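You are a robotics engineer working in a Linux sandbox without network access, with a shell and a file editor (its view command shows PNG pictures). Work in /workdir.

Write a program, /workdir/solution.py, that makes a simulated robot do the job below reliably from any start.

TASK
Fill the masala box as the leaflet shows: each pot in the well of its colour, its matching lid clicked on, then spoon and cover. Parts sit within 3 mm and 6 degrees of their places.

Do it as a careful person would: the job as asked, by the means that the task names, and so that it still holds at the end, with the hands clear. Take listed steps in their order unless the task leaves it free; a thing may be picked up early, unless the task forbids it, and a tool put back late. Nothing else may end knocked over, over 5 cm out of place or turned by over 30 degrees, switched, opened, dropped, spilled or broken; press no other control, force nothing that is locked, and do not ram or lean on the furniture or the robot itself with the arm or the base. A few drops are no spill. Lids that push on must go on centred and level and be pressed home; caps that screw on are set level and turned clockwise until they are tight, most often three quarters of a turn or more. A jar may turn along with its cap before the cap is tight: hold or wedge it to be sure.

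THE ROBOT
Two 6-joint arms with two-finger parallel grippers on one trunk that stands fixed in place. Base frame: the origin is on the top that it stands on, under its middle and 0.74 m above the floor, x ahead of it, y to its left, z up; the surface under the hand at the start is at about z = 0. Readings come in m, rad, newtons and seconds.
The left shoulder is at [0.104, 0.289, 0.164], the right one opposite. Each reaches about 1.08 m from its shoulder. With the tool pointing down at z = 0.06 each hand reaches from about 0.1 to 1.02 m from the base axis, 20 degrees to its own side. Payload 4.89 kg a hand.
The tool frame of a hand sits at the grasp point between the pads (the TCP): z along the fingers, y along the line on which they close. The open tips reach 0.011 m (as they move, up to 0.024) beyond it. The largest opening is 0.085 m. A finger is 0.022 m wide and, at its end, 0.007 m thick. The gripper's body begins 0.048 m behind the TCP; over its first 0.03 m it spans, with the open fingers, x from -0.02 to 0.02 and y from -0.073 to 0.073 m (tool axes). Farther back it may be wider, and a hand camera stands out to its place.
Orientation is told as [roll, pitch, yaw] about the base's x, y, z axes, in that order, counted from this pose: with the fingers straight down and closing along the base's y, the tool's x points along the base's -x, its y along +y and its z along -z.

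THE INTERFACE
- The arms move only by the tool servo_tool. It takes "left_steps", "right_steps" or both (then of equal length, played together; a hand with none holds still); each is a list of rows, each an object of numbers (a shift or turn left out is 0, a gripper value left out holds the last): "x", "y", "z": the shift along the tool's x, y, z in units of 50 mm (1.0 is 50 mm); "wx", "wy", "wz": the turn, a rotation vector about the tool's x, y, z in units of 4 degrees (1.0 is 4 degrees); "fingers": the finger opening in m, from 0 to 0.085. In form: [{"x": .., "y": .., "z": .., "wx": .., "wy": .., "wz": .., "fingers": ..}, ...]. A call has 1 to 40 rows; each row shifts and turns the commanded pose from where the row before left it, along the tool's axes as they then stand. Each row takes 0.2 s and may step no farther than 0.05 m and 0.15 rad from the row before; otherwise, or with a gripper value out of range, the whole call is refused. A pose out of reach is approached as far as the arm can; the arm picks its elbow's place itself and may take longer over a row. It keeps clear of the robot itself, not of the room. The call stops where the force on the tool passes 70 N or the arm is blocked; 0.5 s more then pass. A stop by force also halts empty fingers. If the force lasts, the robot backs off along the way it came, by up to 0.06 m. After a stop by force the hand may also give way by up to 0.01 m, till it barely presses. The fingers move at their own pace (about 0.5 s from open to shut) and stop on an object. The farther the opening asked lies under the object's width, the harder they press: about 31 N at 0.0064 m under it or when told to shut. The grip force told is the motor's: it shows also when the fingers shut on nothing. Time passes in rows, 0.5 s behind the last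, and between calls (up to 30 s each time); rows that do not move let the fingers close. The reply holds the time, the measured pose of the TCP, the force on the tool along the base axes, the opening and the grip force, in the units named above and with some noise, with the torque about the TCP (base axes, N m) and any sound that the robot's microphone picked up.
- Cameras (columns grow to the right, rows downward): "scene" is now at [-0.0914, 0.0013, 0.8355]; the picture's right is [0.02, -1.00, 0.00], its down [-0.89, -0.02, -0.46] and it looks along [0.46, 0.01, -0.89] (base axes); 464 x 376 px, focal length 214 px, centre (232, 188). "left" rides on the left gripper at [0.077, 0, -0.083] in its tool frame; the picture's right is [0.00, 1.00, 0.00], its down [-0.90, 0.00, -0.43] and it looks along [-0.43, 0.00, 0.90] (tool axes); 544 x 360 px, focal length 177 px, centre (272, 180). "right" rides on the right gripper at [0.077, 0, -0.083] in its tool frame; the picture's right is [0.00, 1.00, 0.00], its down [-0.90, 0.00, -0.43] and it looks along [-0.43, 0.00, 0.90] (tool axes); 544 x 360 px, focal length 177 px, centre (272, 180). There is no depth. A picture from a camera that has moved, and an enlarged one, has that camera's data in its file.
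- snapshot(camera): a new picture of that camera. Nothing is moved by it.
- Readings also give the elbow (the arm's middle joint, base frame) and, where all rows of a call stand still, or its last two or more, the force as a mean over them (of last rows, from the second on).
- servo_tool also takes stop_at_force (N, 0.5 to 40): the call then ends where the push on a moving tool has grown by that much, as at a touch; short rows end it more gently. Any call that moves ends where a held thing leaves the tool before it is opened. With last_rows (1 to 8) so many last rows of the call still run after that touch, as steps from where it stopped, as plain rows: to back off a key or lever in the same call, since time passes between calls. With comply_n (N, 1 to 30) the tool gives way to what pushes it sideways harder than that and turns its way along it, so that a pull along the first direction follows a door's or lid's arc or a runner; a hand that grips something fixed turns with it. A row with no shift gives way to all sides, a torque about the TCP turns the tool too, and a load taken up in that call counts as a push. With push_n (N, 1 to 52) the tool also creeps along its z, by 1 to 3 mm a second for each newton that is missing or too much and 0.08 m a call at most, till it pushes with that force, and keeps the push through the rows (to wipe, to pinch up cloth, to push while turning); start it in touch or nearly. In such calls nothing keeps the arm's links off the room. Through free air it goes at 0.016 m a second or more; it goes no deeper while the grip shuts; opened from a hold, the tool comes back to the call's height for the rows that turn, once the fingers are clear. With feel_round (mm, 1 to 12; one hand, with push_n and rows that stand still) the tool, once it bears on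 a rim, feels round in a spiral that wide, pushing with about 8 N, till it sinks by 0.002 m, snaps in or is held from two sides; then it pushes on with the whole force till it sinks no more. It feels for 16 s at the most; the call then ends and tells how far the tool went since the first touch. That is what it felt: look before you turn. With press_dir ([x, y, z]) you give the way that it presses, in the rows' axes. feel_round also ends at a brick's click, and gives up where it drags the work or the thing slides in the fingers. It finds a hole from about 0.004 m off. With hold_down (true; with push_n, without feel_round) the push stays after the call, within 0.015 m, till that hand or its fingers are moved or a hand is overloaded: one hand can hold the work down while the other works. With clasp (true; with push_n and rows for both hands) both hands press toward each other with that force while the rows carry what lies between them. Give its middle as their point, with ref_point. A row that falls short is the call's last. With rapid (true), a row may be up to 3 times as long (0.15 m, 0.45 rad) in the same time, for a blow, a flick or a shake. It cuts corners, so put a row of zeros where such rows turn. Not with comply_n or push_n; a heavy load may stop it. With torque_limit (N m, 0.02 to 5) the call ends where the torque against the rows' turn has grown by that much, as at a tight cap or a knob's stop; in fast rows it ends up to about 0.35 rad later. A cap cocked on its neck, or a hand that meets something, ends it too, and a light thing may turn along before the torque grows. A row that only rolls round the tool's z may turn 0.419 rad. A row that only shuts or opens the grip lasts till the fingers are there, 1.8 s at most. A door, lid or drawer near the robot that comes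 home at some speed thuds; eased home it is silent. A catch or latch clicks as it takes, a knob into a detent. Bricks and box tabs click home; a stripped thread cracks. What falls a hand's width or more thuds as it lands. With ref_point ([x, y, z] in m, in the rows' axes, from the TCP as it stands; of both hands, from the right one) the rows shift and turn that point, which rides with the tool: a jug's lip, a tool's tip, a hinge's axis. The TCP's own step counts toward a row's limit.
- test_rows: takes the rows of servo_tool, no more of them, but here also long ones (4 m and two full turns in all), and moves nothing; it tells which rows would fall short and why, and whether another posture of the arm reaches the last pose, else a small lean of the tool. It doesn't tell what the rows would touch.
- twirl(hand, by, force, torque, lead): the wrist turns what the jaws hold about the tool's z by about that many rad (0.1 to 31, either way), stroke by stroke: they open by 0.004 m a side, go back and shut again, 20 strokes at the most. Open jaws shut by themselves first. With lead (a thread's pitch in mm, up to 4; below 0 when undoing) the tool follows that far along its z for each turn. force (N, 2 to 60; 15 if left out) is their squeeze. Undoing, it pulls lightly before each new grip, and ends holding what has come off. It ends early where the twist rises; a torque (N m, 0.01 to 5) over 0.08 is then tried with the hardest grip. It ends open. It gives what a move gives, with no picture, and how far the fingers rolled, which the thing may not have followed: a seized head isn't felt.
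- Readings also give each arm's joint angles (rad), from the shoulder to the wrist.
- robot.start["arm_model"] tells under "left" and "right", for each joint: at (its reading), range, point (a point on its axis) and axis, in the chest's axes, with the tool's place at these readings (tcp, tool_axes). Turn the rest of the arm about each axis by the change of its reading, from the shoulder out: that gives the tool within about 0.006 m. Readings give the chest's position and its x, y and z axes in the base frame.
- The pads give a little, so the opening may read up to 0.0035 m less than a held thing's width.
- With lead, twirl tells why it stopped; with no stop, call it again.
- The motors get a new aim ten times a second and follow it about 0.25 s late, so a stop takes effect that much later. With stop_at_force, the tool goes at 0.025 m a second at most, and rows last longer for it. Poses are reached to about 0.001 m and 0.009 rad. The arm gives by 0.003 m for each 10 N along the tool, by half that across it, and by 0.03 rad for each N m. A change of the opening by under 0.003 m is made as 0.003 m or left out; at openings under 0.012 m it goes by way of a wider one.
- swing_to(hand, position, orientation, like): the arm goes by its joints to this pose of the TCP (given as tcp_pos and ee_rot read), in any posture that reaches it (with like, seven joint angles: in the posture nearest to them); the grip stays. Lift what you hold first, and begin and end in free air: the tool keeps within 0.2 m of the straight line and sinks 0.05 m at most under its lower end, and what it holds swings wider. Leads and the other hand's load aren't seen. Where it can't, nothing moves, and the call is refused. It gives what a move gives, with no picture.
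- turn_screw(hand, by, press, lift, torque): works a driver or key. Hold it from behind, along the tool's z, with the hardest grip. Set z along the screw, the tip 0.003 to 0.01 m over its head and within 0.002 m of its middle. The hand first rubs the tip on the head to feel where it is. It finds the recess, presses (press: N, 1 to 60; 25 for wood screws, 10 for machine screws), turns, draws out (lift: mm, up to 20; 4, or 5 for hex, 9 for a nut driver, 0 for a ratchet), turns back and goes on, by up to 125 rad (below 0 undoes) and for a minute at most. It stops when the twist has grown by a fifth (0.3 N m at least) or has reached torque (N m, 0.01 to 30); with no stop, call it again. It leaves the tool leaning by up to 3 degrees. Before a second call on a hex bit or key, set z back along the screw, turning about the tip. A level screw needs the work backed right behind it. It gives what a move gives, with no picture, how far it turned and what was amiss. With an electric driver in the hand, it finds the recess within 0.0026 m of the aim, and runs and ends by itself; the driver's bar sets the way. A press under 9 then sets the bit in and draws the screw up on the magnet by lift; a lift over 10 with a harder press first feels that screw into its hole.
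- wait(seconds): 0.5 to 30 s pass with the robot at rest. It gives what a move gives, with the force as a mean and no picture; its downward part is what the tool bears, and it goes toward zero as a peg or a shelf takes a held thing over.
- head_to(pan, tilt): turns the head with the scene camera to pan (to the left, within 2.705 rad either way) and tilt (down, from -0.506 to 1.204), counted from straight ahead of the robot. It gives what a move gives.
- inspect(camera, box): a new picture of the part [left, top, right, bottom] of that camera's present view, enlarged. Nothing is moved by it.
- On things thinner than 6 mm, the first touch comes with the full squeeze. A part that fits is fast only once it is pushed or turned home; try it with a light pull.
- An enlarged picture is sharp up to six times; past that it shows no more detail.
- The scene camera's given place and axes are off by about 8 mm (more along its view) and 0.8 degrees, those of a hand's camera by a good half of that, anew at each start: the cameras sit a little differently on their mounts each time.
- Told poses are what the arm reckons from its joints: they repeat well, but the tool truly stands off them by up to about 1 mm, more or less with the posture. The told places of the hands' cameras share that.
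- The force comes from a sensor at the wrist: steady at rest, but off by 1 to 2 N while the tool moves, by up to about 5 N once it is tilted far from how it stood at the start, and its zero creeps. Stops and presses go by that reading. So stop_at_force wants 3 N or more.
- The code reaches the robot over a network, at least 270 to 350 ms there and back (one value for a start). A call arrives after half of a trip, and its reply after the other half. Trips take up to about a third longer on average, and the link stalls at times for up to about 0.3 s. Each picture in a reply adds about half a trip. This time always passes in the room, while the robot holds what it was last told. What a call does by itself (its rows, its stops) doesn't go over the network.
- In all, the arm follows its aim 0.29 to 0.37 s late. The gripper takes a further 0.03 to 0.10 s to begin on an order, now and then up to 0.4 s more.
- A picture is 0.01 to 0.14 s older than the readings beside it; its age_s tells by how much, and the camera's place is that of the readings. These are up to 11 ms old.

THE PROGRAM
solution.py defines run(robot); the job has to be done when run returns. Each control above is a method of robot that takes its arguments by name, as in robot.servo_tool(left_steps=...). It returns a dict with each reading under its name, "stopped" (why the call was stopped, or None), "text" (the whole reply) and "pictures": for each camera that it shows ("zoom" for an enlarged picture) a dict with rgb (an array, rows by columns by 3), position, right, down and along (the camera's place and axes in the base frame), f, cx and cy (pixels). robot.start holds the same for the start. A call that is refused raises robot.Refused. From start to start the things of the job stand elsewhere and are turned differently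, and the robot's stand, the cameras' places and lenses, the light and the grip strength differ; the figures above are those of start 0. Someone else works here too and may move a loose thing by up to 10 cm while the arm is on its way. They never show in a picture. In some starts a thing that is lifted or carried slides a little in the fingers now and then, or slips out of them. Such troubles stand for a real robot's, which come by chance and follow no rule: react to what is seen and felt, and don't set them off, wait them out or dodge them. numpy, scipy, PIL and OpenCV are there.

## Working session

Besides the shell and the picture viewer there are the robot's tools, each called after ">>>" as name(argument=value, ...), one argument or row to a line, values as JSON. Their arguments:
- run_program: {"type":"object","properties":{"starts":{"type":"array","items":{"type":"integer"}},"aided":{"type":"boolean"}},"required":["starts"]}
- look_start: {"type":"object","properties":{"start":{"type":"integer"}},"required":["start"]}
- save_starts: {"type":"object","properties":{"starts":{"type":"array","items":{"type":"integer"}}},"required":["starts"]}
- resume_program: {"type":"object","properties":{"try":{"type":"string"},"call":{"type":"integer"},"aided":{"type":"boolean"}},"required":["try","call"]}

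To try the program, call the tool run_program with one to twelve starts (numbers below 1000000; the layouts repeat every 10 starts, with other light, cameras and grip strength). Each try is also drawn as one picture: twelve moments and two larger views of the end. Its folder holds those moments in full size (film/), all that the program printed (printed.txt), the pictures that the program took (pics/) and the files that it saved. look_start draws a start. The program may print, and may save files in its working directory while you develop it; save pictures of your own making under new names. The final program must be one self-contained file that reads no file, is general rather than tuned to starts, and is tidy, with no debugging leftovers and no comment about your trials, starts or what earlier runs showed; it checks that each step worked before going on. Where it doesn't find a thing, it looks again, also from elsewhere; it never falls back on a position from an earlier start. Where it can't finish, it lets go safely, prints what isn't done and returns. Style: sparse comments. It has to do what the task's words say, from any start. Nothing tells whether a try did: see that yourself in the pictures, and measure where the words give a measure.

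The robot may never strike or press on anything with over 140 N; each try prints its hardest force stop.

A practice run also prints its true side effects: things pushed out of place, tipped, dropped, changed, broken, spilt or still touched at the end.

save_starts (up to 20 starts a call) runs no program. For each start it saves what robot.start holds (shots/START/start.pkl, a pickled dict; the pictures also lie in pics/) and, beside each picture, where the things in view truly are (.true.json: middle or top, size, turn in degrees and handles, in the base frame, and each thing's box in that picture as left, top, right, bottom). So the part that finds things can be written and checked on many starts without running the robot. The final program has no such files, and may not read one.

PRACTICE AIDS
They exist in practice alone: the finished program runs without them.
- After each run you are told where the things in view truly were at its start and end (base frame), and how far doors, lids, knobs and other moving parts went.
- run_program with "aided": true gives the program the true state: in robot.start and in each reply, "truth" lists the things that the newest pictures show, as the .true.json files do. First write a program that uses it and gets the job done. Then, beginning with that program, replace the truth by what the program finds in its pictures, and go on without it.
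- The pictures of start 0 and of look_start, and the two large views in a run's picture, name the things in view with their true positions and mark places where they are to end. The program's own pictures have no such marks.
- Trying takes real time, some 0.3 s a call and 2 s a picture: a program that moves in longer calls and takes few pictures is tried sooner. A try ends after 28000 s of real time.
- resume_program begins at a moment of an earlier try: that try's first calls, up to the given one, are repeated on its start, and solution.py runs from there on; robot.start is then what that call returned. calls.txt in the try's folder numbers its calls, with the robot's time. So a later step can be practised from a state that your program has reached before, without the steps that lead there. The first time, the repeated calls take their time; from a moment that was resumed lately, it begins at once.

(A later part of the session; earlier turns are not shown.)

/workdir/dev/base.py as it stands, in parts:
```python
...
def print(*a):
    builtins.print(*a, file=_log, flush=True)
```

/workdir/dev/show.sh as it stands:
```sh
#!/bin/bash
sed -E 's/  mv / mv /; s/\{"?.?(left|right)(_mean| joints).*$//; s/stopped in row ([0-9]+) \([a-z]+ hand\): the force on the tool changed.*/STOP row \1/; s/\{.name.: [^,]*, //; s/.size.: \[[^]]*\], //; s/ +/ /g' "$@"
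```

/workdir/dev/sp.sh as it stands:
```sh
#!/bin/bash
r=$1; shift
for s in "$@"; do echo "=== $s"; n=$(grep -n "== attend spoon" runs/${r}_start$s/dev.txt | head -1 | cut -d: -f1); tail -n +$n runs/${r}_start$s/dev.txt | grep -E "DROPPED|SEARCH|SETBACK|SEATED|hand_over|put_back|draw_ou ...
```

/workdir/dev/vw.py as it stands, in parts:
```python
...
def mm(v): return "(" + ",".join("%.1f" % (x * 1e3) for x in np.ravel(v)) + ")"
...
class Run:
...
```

>>> run_program(
  starts=[200,201,204,206],
  aided=true,
)

```text
start 200: the program ran to its end; ended at 1361 s after 620 calls; force stops 0; side effects: none; picture: runs/032_start200/film.png
truly, at the start (base frame, m): masala box base middle [0.331, -0.008, 0.022], turned -178.0 degrees; turmeric pot middle [0.459, 0.329, 0.027], turned -90.0 degrees; chilli pot middle [0.388, 0.407, 0.027], turned -90.0 degrees; fenugreek pot middle [0.459, 0.173, 0.027], turned -90.0 degrees; cumin pot middle [0.388, 0.251, 0.027], turned -90.0 degrees; mustard pot middle [0.459, 0.407, 0.027], turned -90.0 degrees; salt pot middle [0.388, 0.329, 0.027], turned -90.0 degrees; rock salt pot middle [0.459, 0.251, 0.027], turned -90.0 degrees; wooden spice spoon middle [0.282, 0.407, 0.011], turned 0.0 degrees; masala box cover middle [0.354, -0.297, 0.042], turned -90.0 degrees; yellow spice lid middle [0.247, 0.251, 0.01], turned 90.0 degrees; red spice lid middle [0.318, 0.173, 0.01], turned 90.0 degrees; green spice lid middle [0.388, 0.173, 0.01], turned 90.0 degrees; black spice lid middle [0.318, 0.251, 0.01], turned 90.0 degrees; white spice lid middle [0.249, 0.163, 0.01], turned -84.0 degrees; pink spice lid middle [0.284, 0.337, 0.01], turned -117.0 degrees
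truly, at the end (base frame, m): masala box base middle [0.331, -0.008, 0.022], turned -178.0 degrees; turmeric pot middle [0.4, -0.076, 0.043], turned -89.0 degrees; chilli pot middle [0.334, -0.078, 0.043], turned -88.0 degrees; fenugreek pot middle [0.267, -0.08, 0.043], turned -88.0 degrees; cumin pot middle [0.398, -0.011, 0.043], turned -134.0 degrees; mustard pot middle [0.331, -0.012, 0.043], turned -134.0 degrees; salt pot middle [0.266, -0.015, 0.043], turned -133.0 degrees; rock salt pot middle [0.396, 0.056, 0.043], turned -125.0 degrees; wooden spice spoon middle [0.331, 0.03, 0.049], turned 154.0 degrees; masala box cover middle [0.354, -0.297, 0.042], turned -90.0 degrees; yellow spice lid middle [0.4, -0.076, 0.063], turned 121.0 degrees; red spice lid middle [0.334, -0.078, 0.063], turned 41.0 degrees; green spice lid middle [0.267, -0.08, 0.063], turned 71.0 degrees; brown spice lid middle [0.398, -0.011, 0.063], turned 79.0 degrees; black spice lid middle [0.331, -0.012, 0.063], turned 46.0 degrees; white spice lid middle [0.266, -0.015, 0.063], turned 172.0 degrees
Stopped: dev limit. Not done: spoon, cover.

start 201: the program ran to its end; ended at 1912 s after 893 calls; force stops 0; side effects: none; picture: runs/032_start201/film.png
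truly, at the start (base frame, m): masala box base middle [0.208, -0.109, 0.022], turned 96.0 degrees; turmeric pot middle [0.409, 0.279, 0.027], turned -90.0 degrees; chilli pot middle [0.338, 0.357, 0.027], turned -90.0 degrees; fenugreek pot middle [0.409, 0.123, 0.027], turned -90.0 degrees; cumin pot middle [0.338, 0.201, 0.027], turned -90.0 degrees; mustard pot middle [0.425, 0.366, 0.027], turned -42.0 degrees; salt pot middle [0.338, 0.279, 0.027], turned -90.0 degrees; rock salt pot middle [0.409, 0.201, 0.027], turned -90.0 degrees; wooden spice spoon middle [0.251, 0.352, 0.011], turned -1.0 degrees; masala box cover middle [0.34, -0.457, 0.042], turned 96.0 degrees; yellow spice lid middle [0.197, 0.201, 0.01], turned 90.0 degrees; red spice lid middle [0.268, 0.123, 0.01], turned 90.0 degrees; green spice lid middle [0.338, 0.123, 0.01], turned 90.0 degrees; brown spice lid middle [0.074, 0.272, 0.006], turned -175.0 degrees; black spice lid middle [0.268, 0.201, 0.01], turned 90.0 degrees; white spice lid middle [0.197, 0.123, 0.01], turned 90.0 degrees
truly, at the end (base frame, m): masala box base middle [0.208, -0.109, 0.022], turned 96.0 degrees; turmeric pot middle [0.146, -0.183, 0.043], turned -139.0 degrees; chilli pot middle [0.139, -0.117, 0.043], turned -129.0 degrees; fenugreek pot middle [0.133, -0.051, 0.043], turned -129.0 degrees; cumin pot middle [0.21, -0.174, 0.043], turned -92.0 degrees; mustard pot middle [0.205, -0.11, 0.043], turned -77.0 degrees; salt pot middle [0.198, -0.044, 0.043], turned -116.0 degrees; rock salt pot middle [0.278, -0.17, 0.043], turned -100.0 degrees; wooden spice spoon middle [0.334, -0.106, 0.009], turned 93.0 degrees; masala box cover middle [0.34, -0.457, 0.042], turned 96.0 degrees; yellow spice lid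 middle [0.146, -0.183, 0.063], turned 107.0 degrees; red spice lid middle [0.139, -0.117, 0.063], turned 90.0 degrees; green spice lid middle [0.133, -0.051, 0.063], turned 7.0 degrees; brown spice lid middle [0.21, -0.174, 0.063], turned -51.0 degrees; black spice lid middle [0.205, -0.11, 0.063], turned 141.0 degrees; white spice lid middle [0.198, -0.044, 0.063], turned 12.0 degrees
Stopped: dev limit. Not done: spoon, cover.

start 204: the program ran to its end; ended at 1414 s after 629 calls; force stops 0; side effects: none; picture: runs/032_start204/film.png
truly, at the start (base frame, m): masala box base middle [0.329, 0.083, 0.022], turned -85.0 degrees; turmeric pot middle [0.462, 0.448, 0.027], turned -118.0 degrees; chilli pot middle [0.37, 0.511, 0.027], turned -87.0 degrees; fenugreek pot middle [0.455, 0.282, 0.027], turned -87.0 degrees; cumin pot middle [0.38, 0.356, 0.027], turned -87.0 degrees; mustard pot middle [0.441, 0.516, 0.027], turned -87.0 degrees; salt pot middle [0.375, 0.433, 0.027], turned -87.0 degrees; rock salt pot middle [0.45, 0.36, 0.027], turned -87.0 degrees; wooden spice spoon middle [0.264, 0.505, 0.011], turned 3.0 degrees; masala box cover middle [0.233, -0.219, 0.042], turned 95.0 degrees; yellow spice lid middle [0.239, 0.347, 0.01], turned 93.0 degrees; red spice lid middle [0.314, 0.273, 0.01], turned 93.0 degrees; green spice lid middle [0.385, 0.278, 0.01], turned 93.0 degrees; brown spice lid middle [0.234, 0.425, 0.01], turned 93.0 degrees; black spice lid middle [0.309, 0.351, 0.01], turned 93.0 degrees; white spice lid middle [0.243, 0.269, 0.01], turned 93.0 degrees
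truly, at the end (base frame, m): masala box base middle [0.33, 0.083, 0.022], turned -85.0 degrees; turmeric pot middle [0.395, 0.154, 0.043], turned -123.0 degrees; chilli pot middle [0.399, 0.088, 0.043], turned -118.0 degrees; fenugreek pot middle [0.405, 0.022, 0.043], turned -117.0 degrees; cumin pot middle [0.329, 0.148, 0.043], turned -82.0 degrees; mustard pot middle [0.335, 0.082, 0.043], turned -125.0 degrees; salt pot middle [0.34, 0.017, 0.043], turned -127.0 degrees; rock salt pot middle [0.263, 0.143, 0.043], turned -82.0 degrees; wooden spice spoon middle [0.298, 0.095, 0.045], turned -88.0 degrees; masala box cover middle [0.233, -0.219, 0.042], turned 95.0 degrees; yellow spice lid middle [0.395, 0.154, 0.063], turned 38.0 degrees; red spice lid middle [0.399, 0.089, 0.064], turned -168.0 degrees; green spice lid middle [0.405, 0.022, 0.063], turned 82.0 degrees; brown spice lid middle [0.329, 0.148, 0.064], turned 98.0 degrees; black spice lid middle [0.335, 0.082, 0.064], turned 128.0 degrees; white spice lid middle [0.34, 0.017, 0.063], turned -177.0 degrees
Stopped: dev limit. Not done: spoon, cover.

start 206: the program ran to its end; ended at 1758 s after 732 calls; force stops 0; side effects: none; picture: runs/032_start206/film.png
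truly, at the start (base frame, m): masala box base middle [0.204, -0.022, 0.022], turned 86.0 degrees; turmeric pot middle [0.459, 0.329, 0.027], turned -90.0 degrees; chilli pot middle [0.388, 0.407, 0.027], turned -90.0 degrees; fenugreek pot middle [0.459, 0.173, 0.027], turned -90.0 degrees; cumin pot middle [0.388, 0.251, 0.027], turned -90.0 degrees; mustard pot middle [0.477, 0.4, 0.027], turned -123.0 degrees; salt pot middle [0.388, 0.329, 0.027], turned -90.0 degrees; rock salt pot middle [0.459, 0.251, 0.027], turned -90.0 degrees; masala box cover middle [0.338, -0.384, 0.042], turned 0.0 degrees; yellow spice lid middle [0.247, 0.251, 0.01], turned 90.0 degrees; red spice lid middle [0.318, 0.173, 0.01], turned 90.0 degrees; green spice lid middle [0.388, 0.173, 0.01], turned 90.0 degrees; black spice lid middle [0.318, 0.251, 0.01], turned 90.0 degrees; white spice lid middle [0.247, 0.173, 0.01], turned 90.0 degrees; pink spice lid middle [0.318, 0.329, 0.01], turned 90.0 degrees; leaflet middle [0.626, 0.035, 0.133], turned -89.0 degrees
truly, at the end (base frame, m): masala box base middle [0.204, -0.022, 0.022], turned 86.0 degrees; turmeric pot middle [0.131, -0.084, 0.043], turned -82.0 degrees; chilli pot middle [0.135, -0.017, 0.043], turned -139.0 degrees; fenugreek pot middle [0.14, 0.048, 0.043], turned -139.0 degrees; cumin pot middle [0.197, -0.088, 0.043], turned -94.0 degrees; mustard pot middle [0.2, -0.022, 0.043], turned -144.0 degrees; salt pot middle [0.206, 0.043, 0.043], turned -134.0 degrees; wooden spice spoon middle [0.495, -0.073, 0.007], turned 92.0 degrees; masala box cover middle [0.338, -0.384, 0.042], turned 0.0 degrees; yellow spice lid middle [0.131, -0.084, 0.063], turned 96.0 degrees; red spice lid middle [0.135, -0.017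, 0.063], turned 66.0 degrees; green spice lid middle [0.14, 0.048, 0.063], turned -24.0 degrees; brown spice lid middle [0.197, -0.088, 0.063], turned 9.0 degrees; black spice lid middle [0.2, -0.022, 0.063], turned 40.0 degrees; white spice lid middle [0.206, 0.043, 0.063], turned 3.0 degrees; pink spice lid middle [0.262, -0.091, 0.063], turned 41.0 degrees
Stopped: dev limit. Not done: spoon, cover.
```

```bash
cd /workdir; dev/sp.sh 032 200 201 204 206 | uniq -f1
```

```text
=== 200
[327] DROPPED spoon at (134,-249,40)
[359] S (189,240) 0 v350 10 (189,240,8)t1 true (189,241,7) f0 y-87 t0
[364] ! MET
[371] == draw_out spoon
[417] S (188,239) 0 v408 11 (189,240,8)t1 true (188,241,7) f0 y-87 t0
[429] DROPPED spoon at (-22,-35,116)
[461] S (285,77) 0.144 v452 21 (331,29,50)t13 true (331,30,49) f37 y153 t7
[473] S (331,31) 0 v464 4 (331,29,49)t8 true (331,30,49) f37 y153 t7
[478] ! MET
[525] S (331,29) 0.144 v516 19 (331,29,50)t16 true (331,30,49) f37 y153 t7
[537] S (332,31) 0 v528 4 (331,29,49)t7 true (331,30,49) f37 y153 t7
[542] ! MET
[595] S (331,29) 0.144 v586 19 (331,29,50)t18 true (331,30,49) f37 y153 t7
[607] S (332,31) 0 v598 4 (331,29,49)t8 true (331,30,49) f37 y153 t7
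[612] ! MET
[619] ! dev limit
=== 201
[410] DROPPED spoon at (302,38,39)
[442] S (141,190) 0 v433 15 (141,190,7)t1 true (141,190,7) f0 y-90 t0
[447] ! MET
[454] == draw_out spoon
[500] S (138,189) 0 v491 18 (138,190,7)t1 true (138,190,7) f0 y-91 t0
[512] DROPPED spoon at (89,-92,116)
[544] S (241,47) 0.144 v535 20 (288,17,37)t38 true (288,16,36) f0 y96 t38
[556] S (289,12) 0 v547 5 (288,16,36)t39 true (288,16,36) f0 y96 t38
[568] DROPPED spoon at (-27,-88,111)
[600] S (347,-114) 0 v591 12 (345,-114,7)t1 true (345,-114,7) f0 y81 t0
[612] DROPPED spoon at (82,-37,116)
[644] S (289,-84) 0.144 v635 16 (239,-33,45)t2 true (239,-34,45) f38 y97 t0
[656] S (239,-33) 0 v647 7 (239,-33,45)t1 true (239,-34,45) f38 y97 t0
[668] DROPPED spoon at (-36,-37,113)
[700] S (239,-51) 0.144 v691 11 (239,-102,46)t10 true (240,-104,45) f38 y110 t0
[712] S (241,-102) 0 v703 1 (240,-103,46)t1 true (240,-104,45) f38 y110 t0
[724] DROPPED spoon at (-59,-91,113)
[756] S (336,-105) 0 v747 9 (334,-108,9)t90 true (333,-106,9) f-6 y93 t90
[761] ! MET
[768] == draw_out spoon
[815] S (336,-105) 0 v806 11 (334,-106,9)t90 true (334,-106,9) f-6 y93 t90
[820] ! MET
[833] == draw_out spoon
[880] S (335,-105) 0 v871 10 (334,-106,9)t90 true (334,-106,9) f-6 y93 t90
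[885] ! MET
[892] ! dev limit
=== 204
[333] ! the left hand did not arrive (it fell short)
[338] DROPPED spoon at (103,-75,115)
[371] S (264,25) 0.144 v362 15 (264,-55,32)t30 true (265,-53,31) f0 y-80 t29
[383] S (263,-51) 0 v374 4 (264,-54,31)t30 true (265,-53,31) f0 y-80 t29
[395] DROPPED spoon at (40,-93,109)
[428] S (167,21) 0 v419 13 (167,21,8)t1 true (168,22,7) f0 y-104 t0
[440] DROPPED spoon at (-13,-28,114)
[472] S (249,42) 0.144 v463 19 (297,92,47)t6 true (298,95,45) f38 y-88 t0
[484] S (298,92) 0 v475 3 (297,94,46)t1 true (298,95,45) f38 y-88 t0
[489] ! MET
[536] S (297,94) 0.144 v527 9 (297,93,46)t4 true (298,95,45) f38 y-88 t0
[548] S (296,94) 0 v539 5 (297,94,46)t1 true (298,95,45) f38 y-88 t0
[553] ! MET
[564] ! the left hand did not arrive (STOP row 2
[605] S (297,93) 0.144 v596 14 (297,94,46)t2 true (298,95,45) f38 y-88 t0
[617] S (297,94) 0 v608 3 (297,94,46)t1 true (298,95,45) f38 y-88 t0
[621] ! the left hand did not arrive (STOP row 2
[627] ! MET
[628] ! dev limit
=== 206
[335] ! the left hand did not arrive (it fell short)
[339] DROPPED spoon at (-30,-92,114)
[371] S (298,-6) 0.144 v362 5 (428,134,18)t114 true (495,-73,7) f0 y92 t0
[383] S (428,140) 0 v374 0 true (495,-73,7) f0 y92 t0
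[395] S (331,31) 0 v386 0 true (495,-73,7) f0 y92 t0
[407] S (502,-6) 0.144 v398 12 (494,-72,8)t1 true (495,-73,7) f0 y92 t0
[419] S (494,-72) 0 v410 13 (494,-72,7)t1 true (495,-73,7) f0 y92 t0
[419] ! the hand cannot get there with the spoon
[419] == draw_out spoon
[419] ! the hand cannot get there with the spoon
[459] S (494,-72) 0.144 v450 16 (494,-72,7)t2 true (495,-73,7) f0 y92 t0
[471] S (494,-72) 0 v462 15 (494,-72,7)t1 true (495,-73,7) f0 y92 t0
[471] ! the hand cannot get there with the spoon
[471] == draw_out spoon
[471] ! the hand cannot get there with the spoon
[511] S (494,-72) 0.144 v502 17 (494,-72,7)t1 true (495,-73,7) f0 y92 t0
[523] S (494,-72) 0 v514 16 (494,-72,7)t1 true (495,-73,7) f0 y92 t0
[523] ! the hand cannot get there with the spoon
[523] == draw_out spoon
[523] ! the hand cannot get there with the spoon
[563] S (494,-72) 0.144 v554 15 (494,-72,7)t2 true (495,-73,7) f0 y92 t0
[575] S (494,-72) 0 v566 16 (494,-72,7)t1 true (495,-73,7) f0 y92 t0
[575] ! the hand cannot get there with the spoon
[575] == draw_out spoon
[575] ! the hand cannot get there with the spoon
[615] S (494,-72) 0.144 v606 17 (494,-72,7)t1 true (495,-73,7) f0 y92 t0
[627] S (494,-72) 0 v618 16 (494,-72,7)t1 true (495,-73,7) f0 y92 t0
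[627] ! the hand cannot get there with the spoon
[627] == draw_out spoon
[627] ! the hand cannot get there with the spoon
[667] S (494,-72) 0.144 v658 16 (494,-72,7)t1 true (495,-73,7) f0 y92 t0
[679] S (494,-72) 0 v670 14 (494,-72,7)t1 true (495,-73,7) f0 y92 t0
[679] ! the hand cannot get there with the spoon
[679] == draw_out spoon
[679] ! the hand cannot get there with the spoon
[719] S (494,-72) 0.144 v710 18 (494,-71,7)t2 true (495,-73,7) f0 y92 t0
[731] S (494,-72) 0 v722 13 (494,-72,7)t2 true (495,-73,7) f0 y92 t0
[731] ! the hand cannot get there with the spoon
[731] == draw_out spoon
[731] ! the hand cannot get there with the spoon
[731] ! dev limit
```

```bash
cd /workdir; for d in runs/01[6-9]_* runs/02[0-9]_* runs/03*; do [ -f $d/dev.txt ] || continue; h=$(grep -c "DROPPED" $d/dev.txt); n=$(grep -c "left the tool\|leaves the tool\|slipped\|no longer" $d/dev.txt); s=$(grep -c " SLID" $d/dev.txt); a=$(grep -c "== attend" $d/dev.txt); w=$(grep -c "not where it was" $d/dev.txt); echo "$(basename $d) h$h att$a out$n slid$s moved$w"; done | awk '$2=="h0"' | column -c 200; grep -h "STOP" runs/0[12]*/dev.txt | grep -v "STOP touch" | sed -E 's/.*STOP //' | cut -c1-70 | sed -E 's/[0-9]+/N/g' | sort | uniq -c | sort -rn | head
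```

```text
     43 it sank and bears again, or is held from two sides; the commanded pose
     13 the held thing left the tool; the commanded pose is now the measured o
     11 row N (left hand): touch as w 
      5 row N (left hand): it sank and bears again, or is held from two  {'the
      1 row N (left hand): touch as  
```

```bash
cd /workdir; for d in runs/01[6-9]_* runs/02[0-9]_* runs/03*; do [ -f $d/dev.txt ] || continue; h=$(grep -c "DROPPED" $d/dev.txt); n=$(grep -c "left the tool" $d/dev.txt); s=$(grep -c " SLID" $d/dev.txt); a=$(grep -c "== attend" $d/dev.txt); w=$(grep -c "not where it was" $d/dev.txt); echo "$(basename $d | sed s/_start/:/) h$h a$a o$n s$s m$w"; done | awk '$2=="h0"{printf "%s %s %s %s %s | ",$1,$3,$4,$5,$6}'; echo; for f in $(grep -l "left the tool" runs/*/dev.txt); do echo $f; grep -B0 -E "left the tool|== attend|DROPPED" $f | grep -B1 -A1 "left the tool" | cut -c1-90 | tr '\n' ' '; echo; done | cut -c1-330
```

```text
016:0 a16 o0 s0 m0 | 016:1 a5 o0 s0 m0 | 016:2 a18 o2 s2 m1 | 016:3 a16 o0 s4 m0 | 016:4 a17 o0 s0 m1 | 016:6 a16 o0 s2 m0 | 017:1 a16 o0 s1 m0 | 017:22 a16 o0 s1 m0 | 017:26 a16 o0 s3 m0 | 017:33 a7 o2 s0 m0 | 017:5 a17 o0 s1 m0 | 017:7 a19 o2 s1 m0 | 017:8 a17 o0 s0 m1 | 017:9 a16 o0 s0 m0 | 020:11 a1 o0 s0 m0 | 020:14 a1 o0 s0 m0 | 020:16 a1 o0 s0 m0 | 020:2 a1 o0 s0 m0 | 020:5 a1 o0 s0 m0 | 020:7 a1 o0 s0 m0 | 026:200 a17 o0 s2 m0 | 026:201 a16 o0 s2 m0 | 026:202 a16 o0 s0 m0 | 026:203 a18 o4 s0 m0 | 026:204 a16 o0 s1 m0 | 026:205 a16 o0 s1 m0 | 026:206 a17 o0 s0 m1 | 026:207 a17 o0 s0 m1 | 026:208 a16 o0 s0 m0 | 026:209 a16 o0 s0 m0 | 026:213 a16 o0 s0 m0 | 026:218 a18 o4 s0 m0 | 028:200 a19 o0 s4 m0 | 028:206 a20 o0 s0 m0 | 028:207 a21 o2 s4 m0 | 
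runs/016_start2/dev.txt
-- [101 194s]    mv l 5  (338.9,201.5,122.5) -0.00 0.00 -0.00 F [-1.0, 0.1, -0.2] gap 0.0 26. [101 194s] SETBACK the left hand did not arrive (stopped in row 5 (left hand): the held th [101 194s] == attend brown pot 
runs/017_start33/dev.txt
-- [87 169s]    mv l 11  (410.6,26.1,132.2) 0.01 0.00 -0.65 F [-0.4, 0.3, 0.0] gap 0.0 26.2 S [87 169s] SETBACK the left hand did not arrive (stopped in row 10 (left hand): the held th [87 169s] == attend green pot 
runs/017_start7/dev.txt
-- [135 253s]    mv l 5  (387.2,278.9,115.7) 0.00 0.00 -0.00 F [-0.2, 0.2, 0.7] gap 0.0 25.3  [135 253s] SETBACK the left hand did not arrive (stopped in row 5 (left hand): the held th -- 
runs/018_start8/dev.txt
-- [255 490s]    mv l 5  (465.8,257.6,105.2) 0.00 -0.01 -0.35 F [0.2, 0.4, 0.0] gap 0.0 24.3  [255 490s] SETBACK the left hand did not arrive (stopped in row 5 (left hand): the held th -- -- -- [283 542s]    mv l 5  (466.4,257.0,109.9) 0.00 -0.01 0.00 F [0.1, 0.5, -0.1] gap 0.0 24.2  [283 542s] SETBACK the left hand did not arri
runs/021_start2/dev.txt
-- [118 221s]    mv l 5  (425.3,354.7,123.4) -0.00 -0.00 0.00 F [-0.7, 0.2, -0.7] gap 0.0056  [118 221s] SETBACK the left hand did not arrive (stopped in row 5 (left hand): the held th [118 221s] == attend black pot 
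runs/022_start11/dev.txt
-- [134 266s]    mv l 5  (338.8,279.4,124.0) 0.00 0.00 0.00 F [0.8, 1.0, -0.7] gap 0.0012 6.9 [134 266s] SETBACK the left hand did not arrive (stopped in row 5 (left hand): the held th [134 266s] == attend white pot 
runs/022_start7/dev.txt
-- [53 100s]    mv l 5  (459.2,279.2,123.9) 0.00 -0.00 0.00 F [0.1, -0.2, -0.2] gap 0.0 24.0  [53 100s] SETBACK the left hand did not arrive (stopped in row 5 (left hand): the held thi [53 100s] == attend yellow pot 
runs/026_start203/dev.txt
-- [87 166s]    mv l 5  (453.3,278.8,123.6) -0.00 0.01 -0.00 F [0.0, 0.2, 0.1] gap 0.0 19.8 S [87 166s] SETBACK the left hand did not arrive (stopped in row 5 (left hand): the held thi [87 166s] == attend green pot -- [126 239s]    mv l 5  (452.3,289.1,110.4) -0.01 0.00 1.05 F [-0.2, 0.5, 0.0] gap 0.0 19.1  [126 239s] SETBACK th
runs/026_start218/dev.txt
-- [102 202s]    mv l 5  (388.0,250.7,114.6) -0.01 -0.00 0.00 F [0.0, 0.7, -1.0] gap 0.0 22.6 [102 202s] SETBACK the left hand did not arrive (stopped in row 5 (left hand): the held th -- -- -- [159 318s]    mv l 5  (459.1,406.4,123.7) 0.00 -0.00 -0.00 F [0.5, -0.1, -0.7] gap 0.0 15. [159 318s] SETBACK the left hand did not arri
runs/028_start207/dev.txt
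-- [121 230s]    mv l 16  (458.6,357.9,125.2) 0.00 0.00 -0.00 F [0.3, 0.3, 0.5] gap 0.0 25.8  [121 230s] SETBACK the left hand did not arrive (stopped in row 1 (left hand): the held th [121 230s] == attend black pot 
runs/030_start201/dev.txt
-- [545 1097s]    mv l 1  (393.4,-169.7,37.0) 0.21 0.00 -0.78 F [-0.3, -0.1, 1.0] gap 0.0 20. -- 
runs/030_start204/dev.txt
-- [899 2011s]    mv l 2  (358.9,423.0,113.7) 0.01 0.01 -0.73 F [-0.5, 0.2, -0.6] gap 0.0 27. 
runs/031_start201/dev.txt
-- [154 296s]    mv l 14  (355.1,-57.0,130.3) 0.00 0.01 -0.17 F [0.6, 0.5, -0.4] gap 0.0 19.7 [154 296s] SETBACK the left hand did not arrive (stopped in row 10 (left hand): the held t [154 296s] == attend pink pot 
runs/032_start201/dev.txt
-- [140 273s]    mv l 5  (337.1,201.6,121.2) 0.00 0.00 0.00 F [0.6, 0.6, -0.8] gap 0.0 19.0 S [140 273s] SETBACK the left hand did not arrive (stopped in row 5 (left hand): the held th [140 273s] == attend brown pot 
```

```bash
cd /workdir; awk -F'[][ ]' '$2>=443 && $2<=462' runs/032_start201/dev.txt | dev/show.sh | cut -c1-170; echo; awk -F'[][ ]' '$2>=757 && $2<=776' runs/032_start201/dev.txt | dev/show.sh | cut -c1-170; echo;  awk -F'[][ ]' '$2>=484 && $2<=490 || $2>=548 && $2<=565' runs/032_start204/dev.txt | dev/show.sh | cut -c1-170
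```

```text
[443 872s] chose 0s left (141.8,189.9,32.2)y89.7 t9.7 room (-3.4) r (283.0) rel 10
[444 885s] mv l 5 (140.7,181.6,103.1) -0.00 -0.17 1.57 F [0.1, 0.9, 0.2] gap 0.0228 0.1 
[445 885s] fit 445 (141.7,189.4,1.8)y-90.4 t0.0 q0.83 n102 moved (-0.0,-1.3,1.6)
[446 888s] mv l 1 stop_at_force=5 (140.8,188.3,55.7) -0.00 -0.17 1.57 F [0.0, 1.2, -0.2] gap 0.0228 0.1 
[447 891s] mv l 8 stop_at_force=4 (141.1,187.9,37.8) -0.00 -0.17 1.56 F [0.0, 1.0, 2.9] gap 0.0228 0.0 STOP touch 
[447 891s] SETBACK the fingers met something beside the spoon
[448 893s] mv l 5 (140.3,179.9,109.4) -0.00 -0.17 1.56 F [0.1, 1.0, -0.5] gap 0.0228 0.2 
[448 893s] == attend spoon
[449 893s] chose 0s left (141.7,177.8,34.5)y-90.4 t18.9 room (-2.2) r (330.7) rel -19
[450 900s] mv l 30 (140.7,161.5,103.8) -0.00 0.33 -1.58 F [-0.3, 1.6, -0.9] gap 0.0228 0.3 
[451 900s] fit 451 (142.0,190.4,0.4)y-90.4 t0.0 q0.85 n102 moved (0.2,1.0,-1.4)
[452 904s] mv l 2 stop_at_force=5 (141.4,178.7,55.2) -0.00 0.33 -1.57 F [-1.0, 1.1, -0.6] gap 0.0228 0.0 
[453 906s] mv l 8 stop_at_force=4 (141.4,178.7,38.9) -0.00 0.33 -1.57 F [-0.7, 1.5, 1.9] gap 0.0224 0.0 STOP touch 
[453 906s] SETBACK the fingers met something beside the spoon
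[454 908s] mv l 5 (140.7,162.8,108.4) 0.00 0.33 -1.57 F [-1.0, 0.8, -1.4] gap 0.0228 0.0 
[454 908s] == draw_out spoon
[455 908s] chose 0s left (141.9,187.1,38.8)y89.6 t31.5 room (0.9) r (368.4) rel 32
[456 916s] mv l 32 (140.1,161.0,103.4) 0.00 -0.55 1.56 F [-1.6, 2.2, -1.2] gap 0.0 20.6 
[457 919s] mv l 2 stop_at_force=4 (141.0,187.1,51.0) 0.00 -0.55 1.56 F [-0.8, 2.1, -0.9] gap 0.0 19.9 
[458 922s] mv l 10 stop_at_force=3 (141.0,187.1,40.1) 0.00 -0.55 1.56 F [-1.1, 1.6, -0.3] gap 0.0 15.0 STOP touch 
[459 924s] mv l 9 stop_at_force=8 (101.0,187.3,38.4) 0.00 -0.55 1.56 F [-0.8, 1.9, -1.0] gap 0.0 20.2 
[460 926s] mv l 2 (100.9,187.3,108.5) 0.00 -0.54 1.56 F [-0.9, 1.8, -1.4] gap 0.0 20.2 
[460 926s] == attend spoon
[460 926s] == survey 3
[460 926s] == audit
[461 930s] mv l 14 (226.6,-101.8,178.9) 0.01 0.00 0.40 F [0.1, 0.2, -0.4] gap 0.0852 0.1 

[757 1605s] chose 0s left (334.6,-98.2,31.4)y92.8 t0.1 room (-2.4) r (586.7) rel -2
[758 1618s] mv l 6 (333.8,-98.5,103.4) 0.00 0.00 1.62 F [-0.5, 0.1, -0.8] gap 0.0236 0.1 
[759 1618s] fit 759 (341.1,-110.5,14.0)y88.8 t0.0 q0.70 n89 moved (0.1,-2.7,4.6)
[760 1622s] mv l 1 stop_at_force=5 (333.3,-100.9,58.5) 0.00 0.00 1.62 F [-0.4, 0.2, -0.4] gap 0.0236 0.1 
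[761 1623s] mv l 8 stop_at_force=4 (333.7,-101.1,55.9) 0.00 0.00 1.62 F [-0.1, 0.0, 0.2] gap 0.0236 0.0 STOP touch 
[761 1623s] SETBACK the fingers met something beside the spoon
[762 1625s] mv l 5 (333.8,-101.0,128.0) 0.00 0.00 1.62 F [-0.2, 0.1, -0.9] gap 0.0236 0.0 
[762 1625s] == attend spoon
[763 1625s] chose 0s left (334.7,-100.8,36.0)y-87.3 t0.1 room (-2.4) r (589.1) rel 35
[764 1633s] mv l 31 (333.2,-100.5,107.4) 0.00 0.00 -1.52 F [-0.2, 0.5, -0.3] gap 0.0236 0.0 
[765 1633s] fit 765 (341.1,-105.4,11.9)y88.9 t0.0 q0.77 n113 moved (-0.1,5.1,-2.1)
[766 1636s] mv l 2 stop_at_force=5 (333.9,-95.0,55.5) 0.00 0.00 -1.52 F [1.4, 0.4, 0.9] gap 0.0232 0.1 
[767 1638s] mv l 8 stop_at_force=4 (334.2,-95.0,54.6) 0.00 0.00 -1.52 F [1.0, -0.7, -0.2] gap 0.0232 0.1 STOP touch 
[767 1638s] SETBACK the fingers met something beside the spoon
[768 1640s] mv l 5 (333.5,-95.1,127.0) 0.00 0.00 -1.52 F [-0.6, 0.1, -0.8] gap 0.0236 0.1 
[768 1640s] == draw_out spoon
[769 1640s] chose 0s left (335.3,-109.1,44.3)y-87.2 t17.2 room (-0.6) r (532.3) rel 21
[770 1642s] mv l 5 (333.4,-94.5,114.0) -0.00 -0.30 -1.53 F [0.2, -0.7, 0.1] gap 0.0 20.8 
[771 1646s] mv l 2 stop_at_force=4 (334.3,-108.9,55.8) -0.00 -0.30 -1.53 F [0.7, -0.6, 0.3] gap 0.0 20.4 
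[772 1648s] mv l 9 stop_at_force=3 (334.6,-108.8,41.5) -0.00 -0.30 -1.53 F [0.1, -1.2, 0.8] gap 0.0 20.0 STOP touch 
[773 1651s] mv l 9 stop_at_force=8 (373.6,-106.5,40.6) -0.00 -0.30 -1.53 F [0.4, -1.1, 0.1] gap 0.0 19.9 
[774 1652s] mv l 2 (372.2,-106.0,110.2) -0.00 -0.30 -1.53 F [0.5, -0.8, -0.1] gap 0.0 20.3 
[774 1652s] == attend spoon
[774 1652s] == survey 3
[774 1652s] == audit
[775 1658s] mv l 23 (226.0,-101.4,179.6) 0.00 -0.00 0.40 F [0.0, 0.1, -0.5] gap 0.0852 0.0 

[484 1034s] SEARCH 11s spoon (298.2,92.3) 0 views [475, 478, 481, 484] 3 (297.4,94.4,46.4)t1 (297.3,94.9,52.6)t12 true (298.0,95.0,45.0) f38 y-88 t0
[485 1034s] chose 1s left (297.1,105.3,71.4)y-87.9 t9.7 room (-2.9) r (361.2) rel 10
[486 1050s] mv l 15 (297.3,114.7,142.8) -0.00 -0.17 -1.54 F [0.0, 1.0, -0.4] gap 0.0229 0.0 
[487 1050s] fit 487 (297.3,95.8,39.7)y-88.0 t0.0 q0.73 n102 moved (-0.2,1.2,0.2)
[488 1054s] mv l 2 stop_at_force=5 (297.6,107.9,93.8) -0.00 -0.17 -1.54 F [0.2, 0.7, 0.1] gap 0.0229 0.1 
[489 1056s] mv l 8 stop_at_force=4 (297.7,108.2,92.5) -0.00 -0.17 -1.54 F [0.1, 0.4, 1.3] gap 0.0229 0.2 STOP touch 
[489 1056s] SETBACK the fingers met something beside the spoon
[490 1058s] mv l 5 (296.9,116.2,163.6) -0.00 -0.17 -1.54 F [-0.2, 0.5, -0.9] gap 0.0229 0.1 
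[490 1058s] == attend spoon
[548 1202s] SEARCH 10s spoon (296.9,94.2) 0 views [539, 542, 545, 548] 5 (297.6,94.5,46.5)t1 (297.6,94.5,46.5)t1 true (298.0,95.0,45.0) f38 y-88 t0
[549 1202s] chose 1s left (297.0,113.9,71.4)y-88.0 t9.7 room (-2.9) r (421.1) rel -10
[550 1218s] mv l 16 (297.8,106.5,143.0) -0.00 0.17 -1.54 F [-0.1, 0.7, -0.2] gap 0.0232 0.0 
[551 1218s] fit 551 (297.5,94.8,39.5)y-88.0 t0.0 q0.74 n102 moved (-0.2,0.2,0.0)
[552 1222s] mv l 2 stop_at_force=5 (296.9,114.6,93.7) -0.00 0.17 -1.54 F [-0.7, 1.3, 0.3] gap 0.0232 0.2 
[553 1223s] mv l 8 stop_at_force=4 (297.2,114.2,92.0) -0.00 0.17 -1.54 F [-1.5, 1.0, 1.9] gap 0.0229 0.1 STOP touch 
[553 1223s] SETBACK the fingers met something beside the spoon
[554 1225s] mv l 5 (297.2,106.5,163.4) -0.00 0.17 -1.54 F [-0.6, 0.6, -0.7] gap 0.0232 0.1 
[554 1225s] == attend spoon
[555 1225s] chose 1s left (296.8,114.0,71.4)y92.0 t9.7 room (-3.1) r (420.8) rel 10
[556 1234s] mv l 31 (298.3,107.0,142.2) -0.00 -0.17 1.61 F [0.0, 0.6, -0.4] gap 0.0232 0.0 
[557 1234s] fit 557 (297.5,93.6,40.1)y-88.0 t0.0 q0.73 n102 moved (0.0,-1.2,0.7)
[558 1237s] mv l 2 stop_at_force=5 (297.1,114.3,94.3) -0.00 -0.17 1.61 F [-0.6, 0.7, 0.1] gap 0.0232 0.1 
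[559 1239s] mv l 8 stop_at_force=4 (297.3,113.3,91.7) -0.00 -0.17 1.61 F [-0.6, 0.4, 1.8] gap 0.0232 0.1 STOP touch 
[559 1239s] SETBACK the fingers met something beside the spoon
[560 1241s] mv l 5 (297.7,105.4,163.2) -0.00 -0.17 1.61 F [-0.5, 0.8, -0.6] gap 0.0232 0.0 
[560 1241s] == attend spoon
[561 1241s] chose 1s left (297.6,92.9,72.1)y92.0 t9.7 room (-3.9) r (438.9) rel 10
[562 1244s] mv l 3 (298.2,85.7,143.2) -0.00 -0.17 1.61 F [-0.1, 1.0, -0.3] gap 0.0232 0.0 
[563 1244s] fit 563 (297.7,93.7,39.5)y-87.9 t0.0 q0.74 n102 moved (0.2,0.0,-0.6)
[564 1248s] mv l 2 stop_at_force=5 (298.5,93.2,95.8) -0.00 -0.17 1.61 F [-0.8, 0.9, 1.0] gap 0.0232 0.1 STOP touch 
[564 1248s] SETBACK the left hand did not arrive (STOP row 2
[565 1250s] mv l 5 (298.9,85.2,167.0) -0.00 -0.17 1.61 F [-0.5, 1.2, -0.4] gap 0.0232 0.1 
[565 1250s] == attend spoon
[565 1250s] == survey 6
[565 1250s] == audit
```

```bash
cd /workdir/dev; cat > n7.py <<'EOF'
from vw import *
import json,os
for s in list(range(200,210)):
    r=Run(f'026_start{s}'); T={}
    first={}
    for n in sorted(r.e):
        for k,t in r.e[n]['truth'].items():
            first.setdefault(k,t); T[k]=t
    L=T.get('leaflet'); b=first['masala box base']
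    tray=[l for l in open(f'/workdir/runs/026_start{s}/dev.txt') if 'stock' in l][0].split('tray')[1].split()[0]
    print(s,'box',mm(b['centre'][:2]),'tray',tray,'leaflet',L and (mm(L['centre']),mm(L['size']),L['yaw'],L['tilt']))
print({k:v for k,v in L.items()})
EOF
python3 n7.py; cd ..; for f in runs/016_start2 runs/016_start4 runs/017_start8 runs/026_start206 runs/026_start207 $(grep -l "not where it was" runs/02[1-9]*/dev.txt runs/03*/dev.txt | xargs -n1 dirname | grep -v 026_); do echo $f; grep -E "chose|not where it was" $f/dev.txt | grep -A1 -B1 "not where" | cut -c1-75 | tr '\n' '|' | cut -c1-250; echo; done
```

```text
200 box (331.0,-8.0) tray (353.4,289.4,0.0)y-0.0 leaflet None
201 box (208.0,-109.0) tray (303.7,239.9,0.0)y-0.0 leaflet None
202 box (270.0,-85.0) tray (302.4,238.5,0.0)y-0.0 leaflet None
203 box (291.0,89.0) tray (345.0,395.0,0.0)y1.3 leaflet None
204 box (329.0,83.0) tray (341.7,391.5,0.0)y3.5 leaflet None
205 box (253.0,-39.0) tray (303.6,289.9,0.0)y0.1 leaflet None
206 box (204.0,-22.0) tray (352.8,290.6,0.0)y-0.0 leaflet ('(626.0,35.0,133.0)', '(420.0,193.0,265.0)', -89.0, 0)
207 box (323.0,-65.0) tray (352.7,241.6,0.0)y0.0 leaflet None
208 box (286.0,-31.0) tray (354.7,290.2,0.0)y0.1 leaflet None
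209 box (316.0,72.0) tray (352.1,390.1,0.0)y-0.0 leaflet None
runs/016_start2
[137 256s]  chose 0s (425.1,357.2,50.3)y0.0 t0.0 room (19.3) r (370.7)|[139 261s] SETBACK the black pot is not where it was|[159 287s]  chose 1s (407.3,268.8,50.5)y0.0 t0.0 room (12.9) r (379.0)|

runs/016_start4
[344 656s]  chose 0s (232.9,-218.9,88.9)y5.4 t9.7 room (1000.0) r (295.8)|[349 666s] SETBACK the cover is not where it was|[355 675s]  chose 0s (306.1,-256.8,87.4)y4.5 t0.0 room (1000.0) r (295.1)|

runs/017_start8
[321 615s]  chose 0s (284.3,407.4,36.9)y-0.3 t18.9 room (18.0) r (302.8)|[326 626s] SETBACK the spoon is not where it was|[347 655s]  chose 0s (318.2,332.4,36.9)y4.2 t9.7 room (64.9) r (310.6)|

runs/026_start206
[229 453s]  chose 0s left (140.6,295.2,25.4)y-50.0 t33.2 room (5.3) r (280.|[234 465s] SETBACK the brown lid is not where it was|[255 495s]  chose 0s left (71.7,280.3,24.7)y-80.0 t33.2 room (4.5) r (272.4|

runs/026_start207
[312 611s]  chose 0s left (283.6,358.5,36.1)y-0.1 t18.9 room (12.6) r (308.|[317 622s] SETBACK the spoon is not where it was|[338 651s]  chose 0s left (302.1,301.7,34.8)y0.9 t9.7 room (12.1) r (306.6)|

runs/022_start16
[68 137s]  chose 1s left (388.3,406.7,51.1)y-20.0 t0.0 room (12.6) r (328.5|[70 140s] SETBACK the red pot is not where it was|[90 170s]  chose 1s left (420.0,381.8,50.6)y10.0 t0.0 room (6.5) r (361.9) |

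runs/022_start5
[101 194s]  chose 1s left (338.4,252.3,51.0)y-20.0 t0.0 room (11.7) r (325.|[103 197s] SETBACK the brown pot is not where it was|[123 225s]  chose 1s left (356.5,276.8,50.2)y-30.0 t0.0 room (7.9) r (329.4|

runs/022_start7
[224 413s]  chose 0s left (248.4,201.2,25.9)y-20.0 t0.0 room (8.5) r (288.7|[226 416s] SETBACK the yellow lid is not where it was|[247 445s]  chose 0s left (246.0,263.2,28.4)y-30.0 t9.7 room (6.1) r (283.7|

runs/024_start0
[394 1015s]  chose 0s left (562.3,650.4,30.0)y-89.5 t1.1 room (11.9) r (556|[396 1025s] SETBACK the brown lid is not where it was|[398 1028s]  chose 0s left (38.4,583.9,25.1)y100.0 t33.2 room (5.0) r (297.|

runs/024_start3
[150 348s]  chose 0s left (512.9,708.7,95.3)y-70.1 t29.4 room (64.0) r (647|[152 358s] SETBACK the brown lid is not where it was|[196 454s]  chose 0s left (562.7,750.6,55.1)y-91.5 t1.8 room (36.6) r (595.|[198 463s] SETBACK the brown lid is not where

runs/024_start8
[161 278s]  chose 0s left (271.1,618.6,22.9)y0.0 t0.0 room (5.5) r (289.7) |[166 296s] SETBACK the brown lid is not where it was|[187 326s]  chose 0s left (288.0,532.7,24.0)y0.0 t9.7 room (5.0) r (291.5) |

runs/025_start0
[197 414s]  chose 0s left (-57.0,292.1,22.2)y-120.0 t33.2 room (2.1) r (304|[199 430s] SETBACK the brown lid is not where it was|[220 462s]  chose 0s left (12.7,233.7,23.9)y-70.0 t26.4 room (3.6) r (287.5|

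runs/029_start204
[250 512s]  chose 0s left (309.1,350.5,28.2)y0.0 t9.7 room (9.2) r (298.4) |[255 523s] SETBACK the black lid is not where it was|[276 552s]  chose 0s left (260.2,367.0,29.0)y0.0 t18.9 room (9.1) r (283.8)|

runs/029_start206
[322 668s]  chose 0s left (299.2,413.6,36.7)y-12.3 t9.7 room (10.5) r (279.|[327 679s] SETBACK the spoon is not where it was|[348 710s]  chose 0s left (290.6,329.7,36.5)y-34.2 t9.7 room (13.8) r (287.|

runs/030_start201
[46 82s]  chose 1s left (410.0,278.8,50.0)y0.0 t0.0 room (12.6) r (377.5) r|[48 95s] SETBACK the yellow pot is not where it was|[68 122s]  chose 1s left (399.6,313.1,50.3)y20.0 t0.0 room (8.8) r (356.1) |

runs/030_start204
[46 87s]  chose 1s left (461.4,446.6,50.8)y0.0 t0.0 room (5.0) r (402.5) re|[51 107s] SETBACK the yellow pot is not where it was|[72 137s]  chose 1s left (426.6,413.1,50.6)y-20.0 t0.0 room (6.4) r (366.9)|

runs/030_start206
[231 481s]  chose 0s left (140.5,295.2,25.4)y-50.0 t33.2 room (5.2) r (280.|[236 493s] SETBACK the brown lid is not where it was|[257 523s]  chose 0s left (134.1,226.1,25.5)y-60.0 t18.9 room (5.5) r (285.|

runs/031_start206
[168 326s]  chose 0s left (247.2,252.2,26.9)y-30.0 t9.7 room (7.9) r (291.5|[170 329s] SETBACK the yellow lid is not where it was|[200 380s]  chose 0s left (255.0,306.7,29.2)y0.0 t18.9 room (9.3) r (295.9)|

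runs/032_start201
[52 100s]  chose 1s left (409.5,278.9,51.4)y-20.0 t0.0 room (11.7) r (377.0|[54 104s] SETBACK the yellow pot is not where it was|[83 155s]  chose 1s left (418.3,308.1,50.2)y40.0 t0.0 room (8.8) r (375.4) |
Traceback (most recent call last):
  File "/workdir/dev/n7.py", line 12, in <module>
    print({k:v for k,v in L.items()})
                          ^^^^^^^
AttributeError: 'NoneType' object has no attribute 'items'
```

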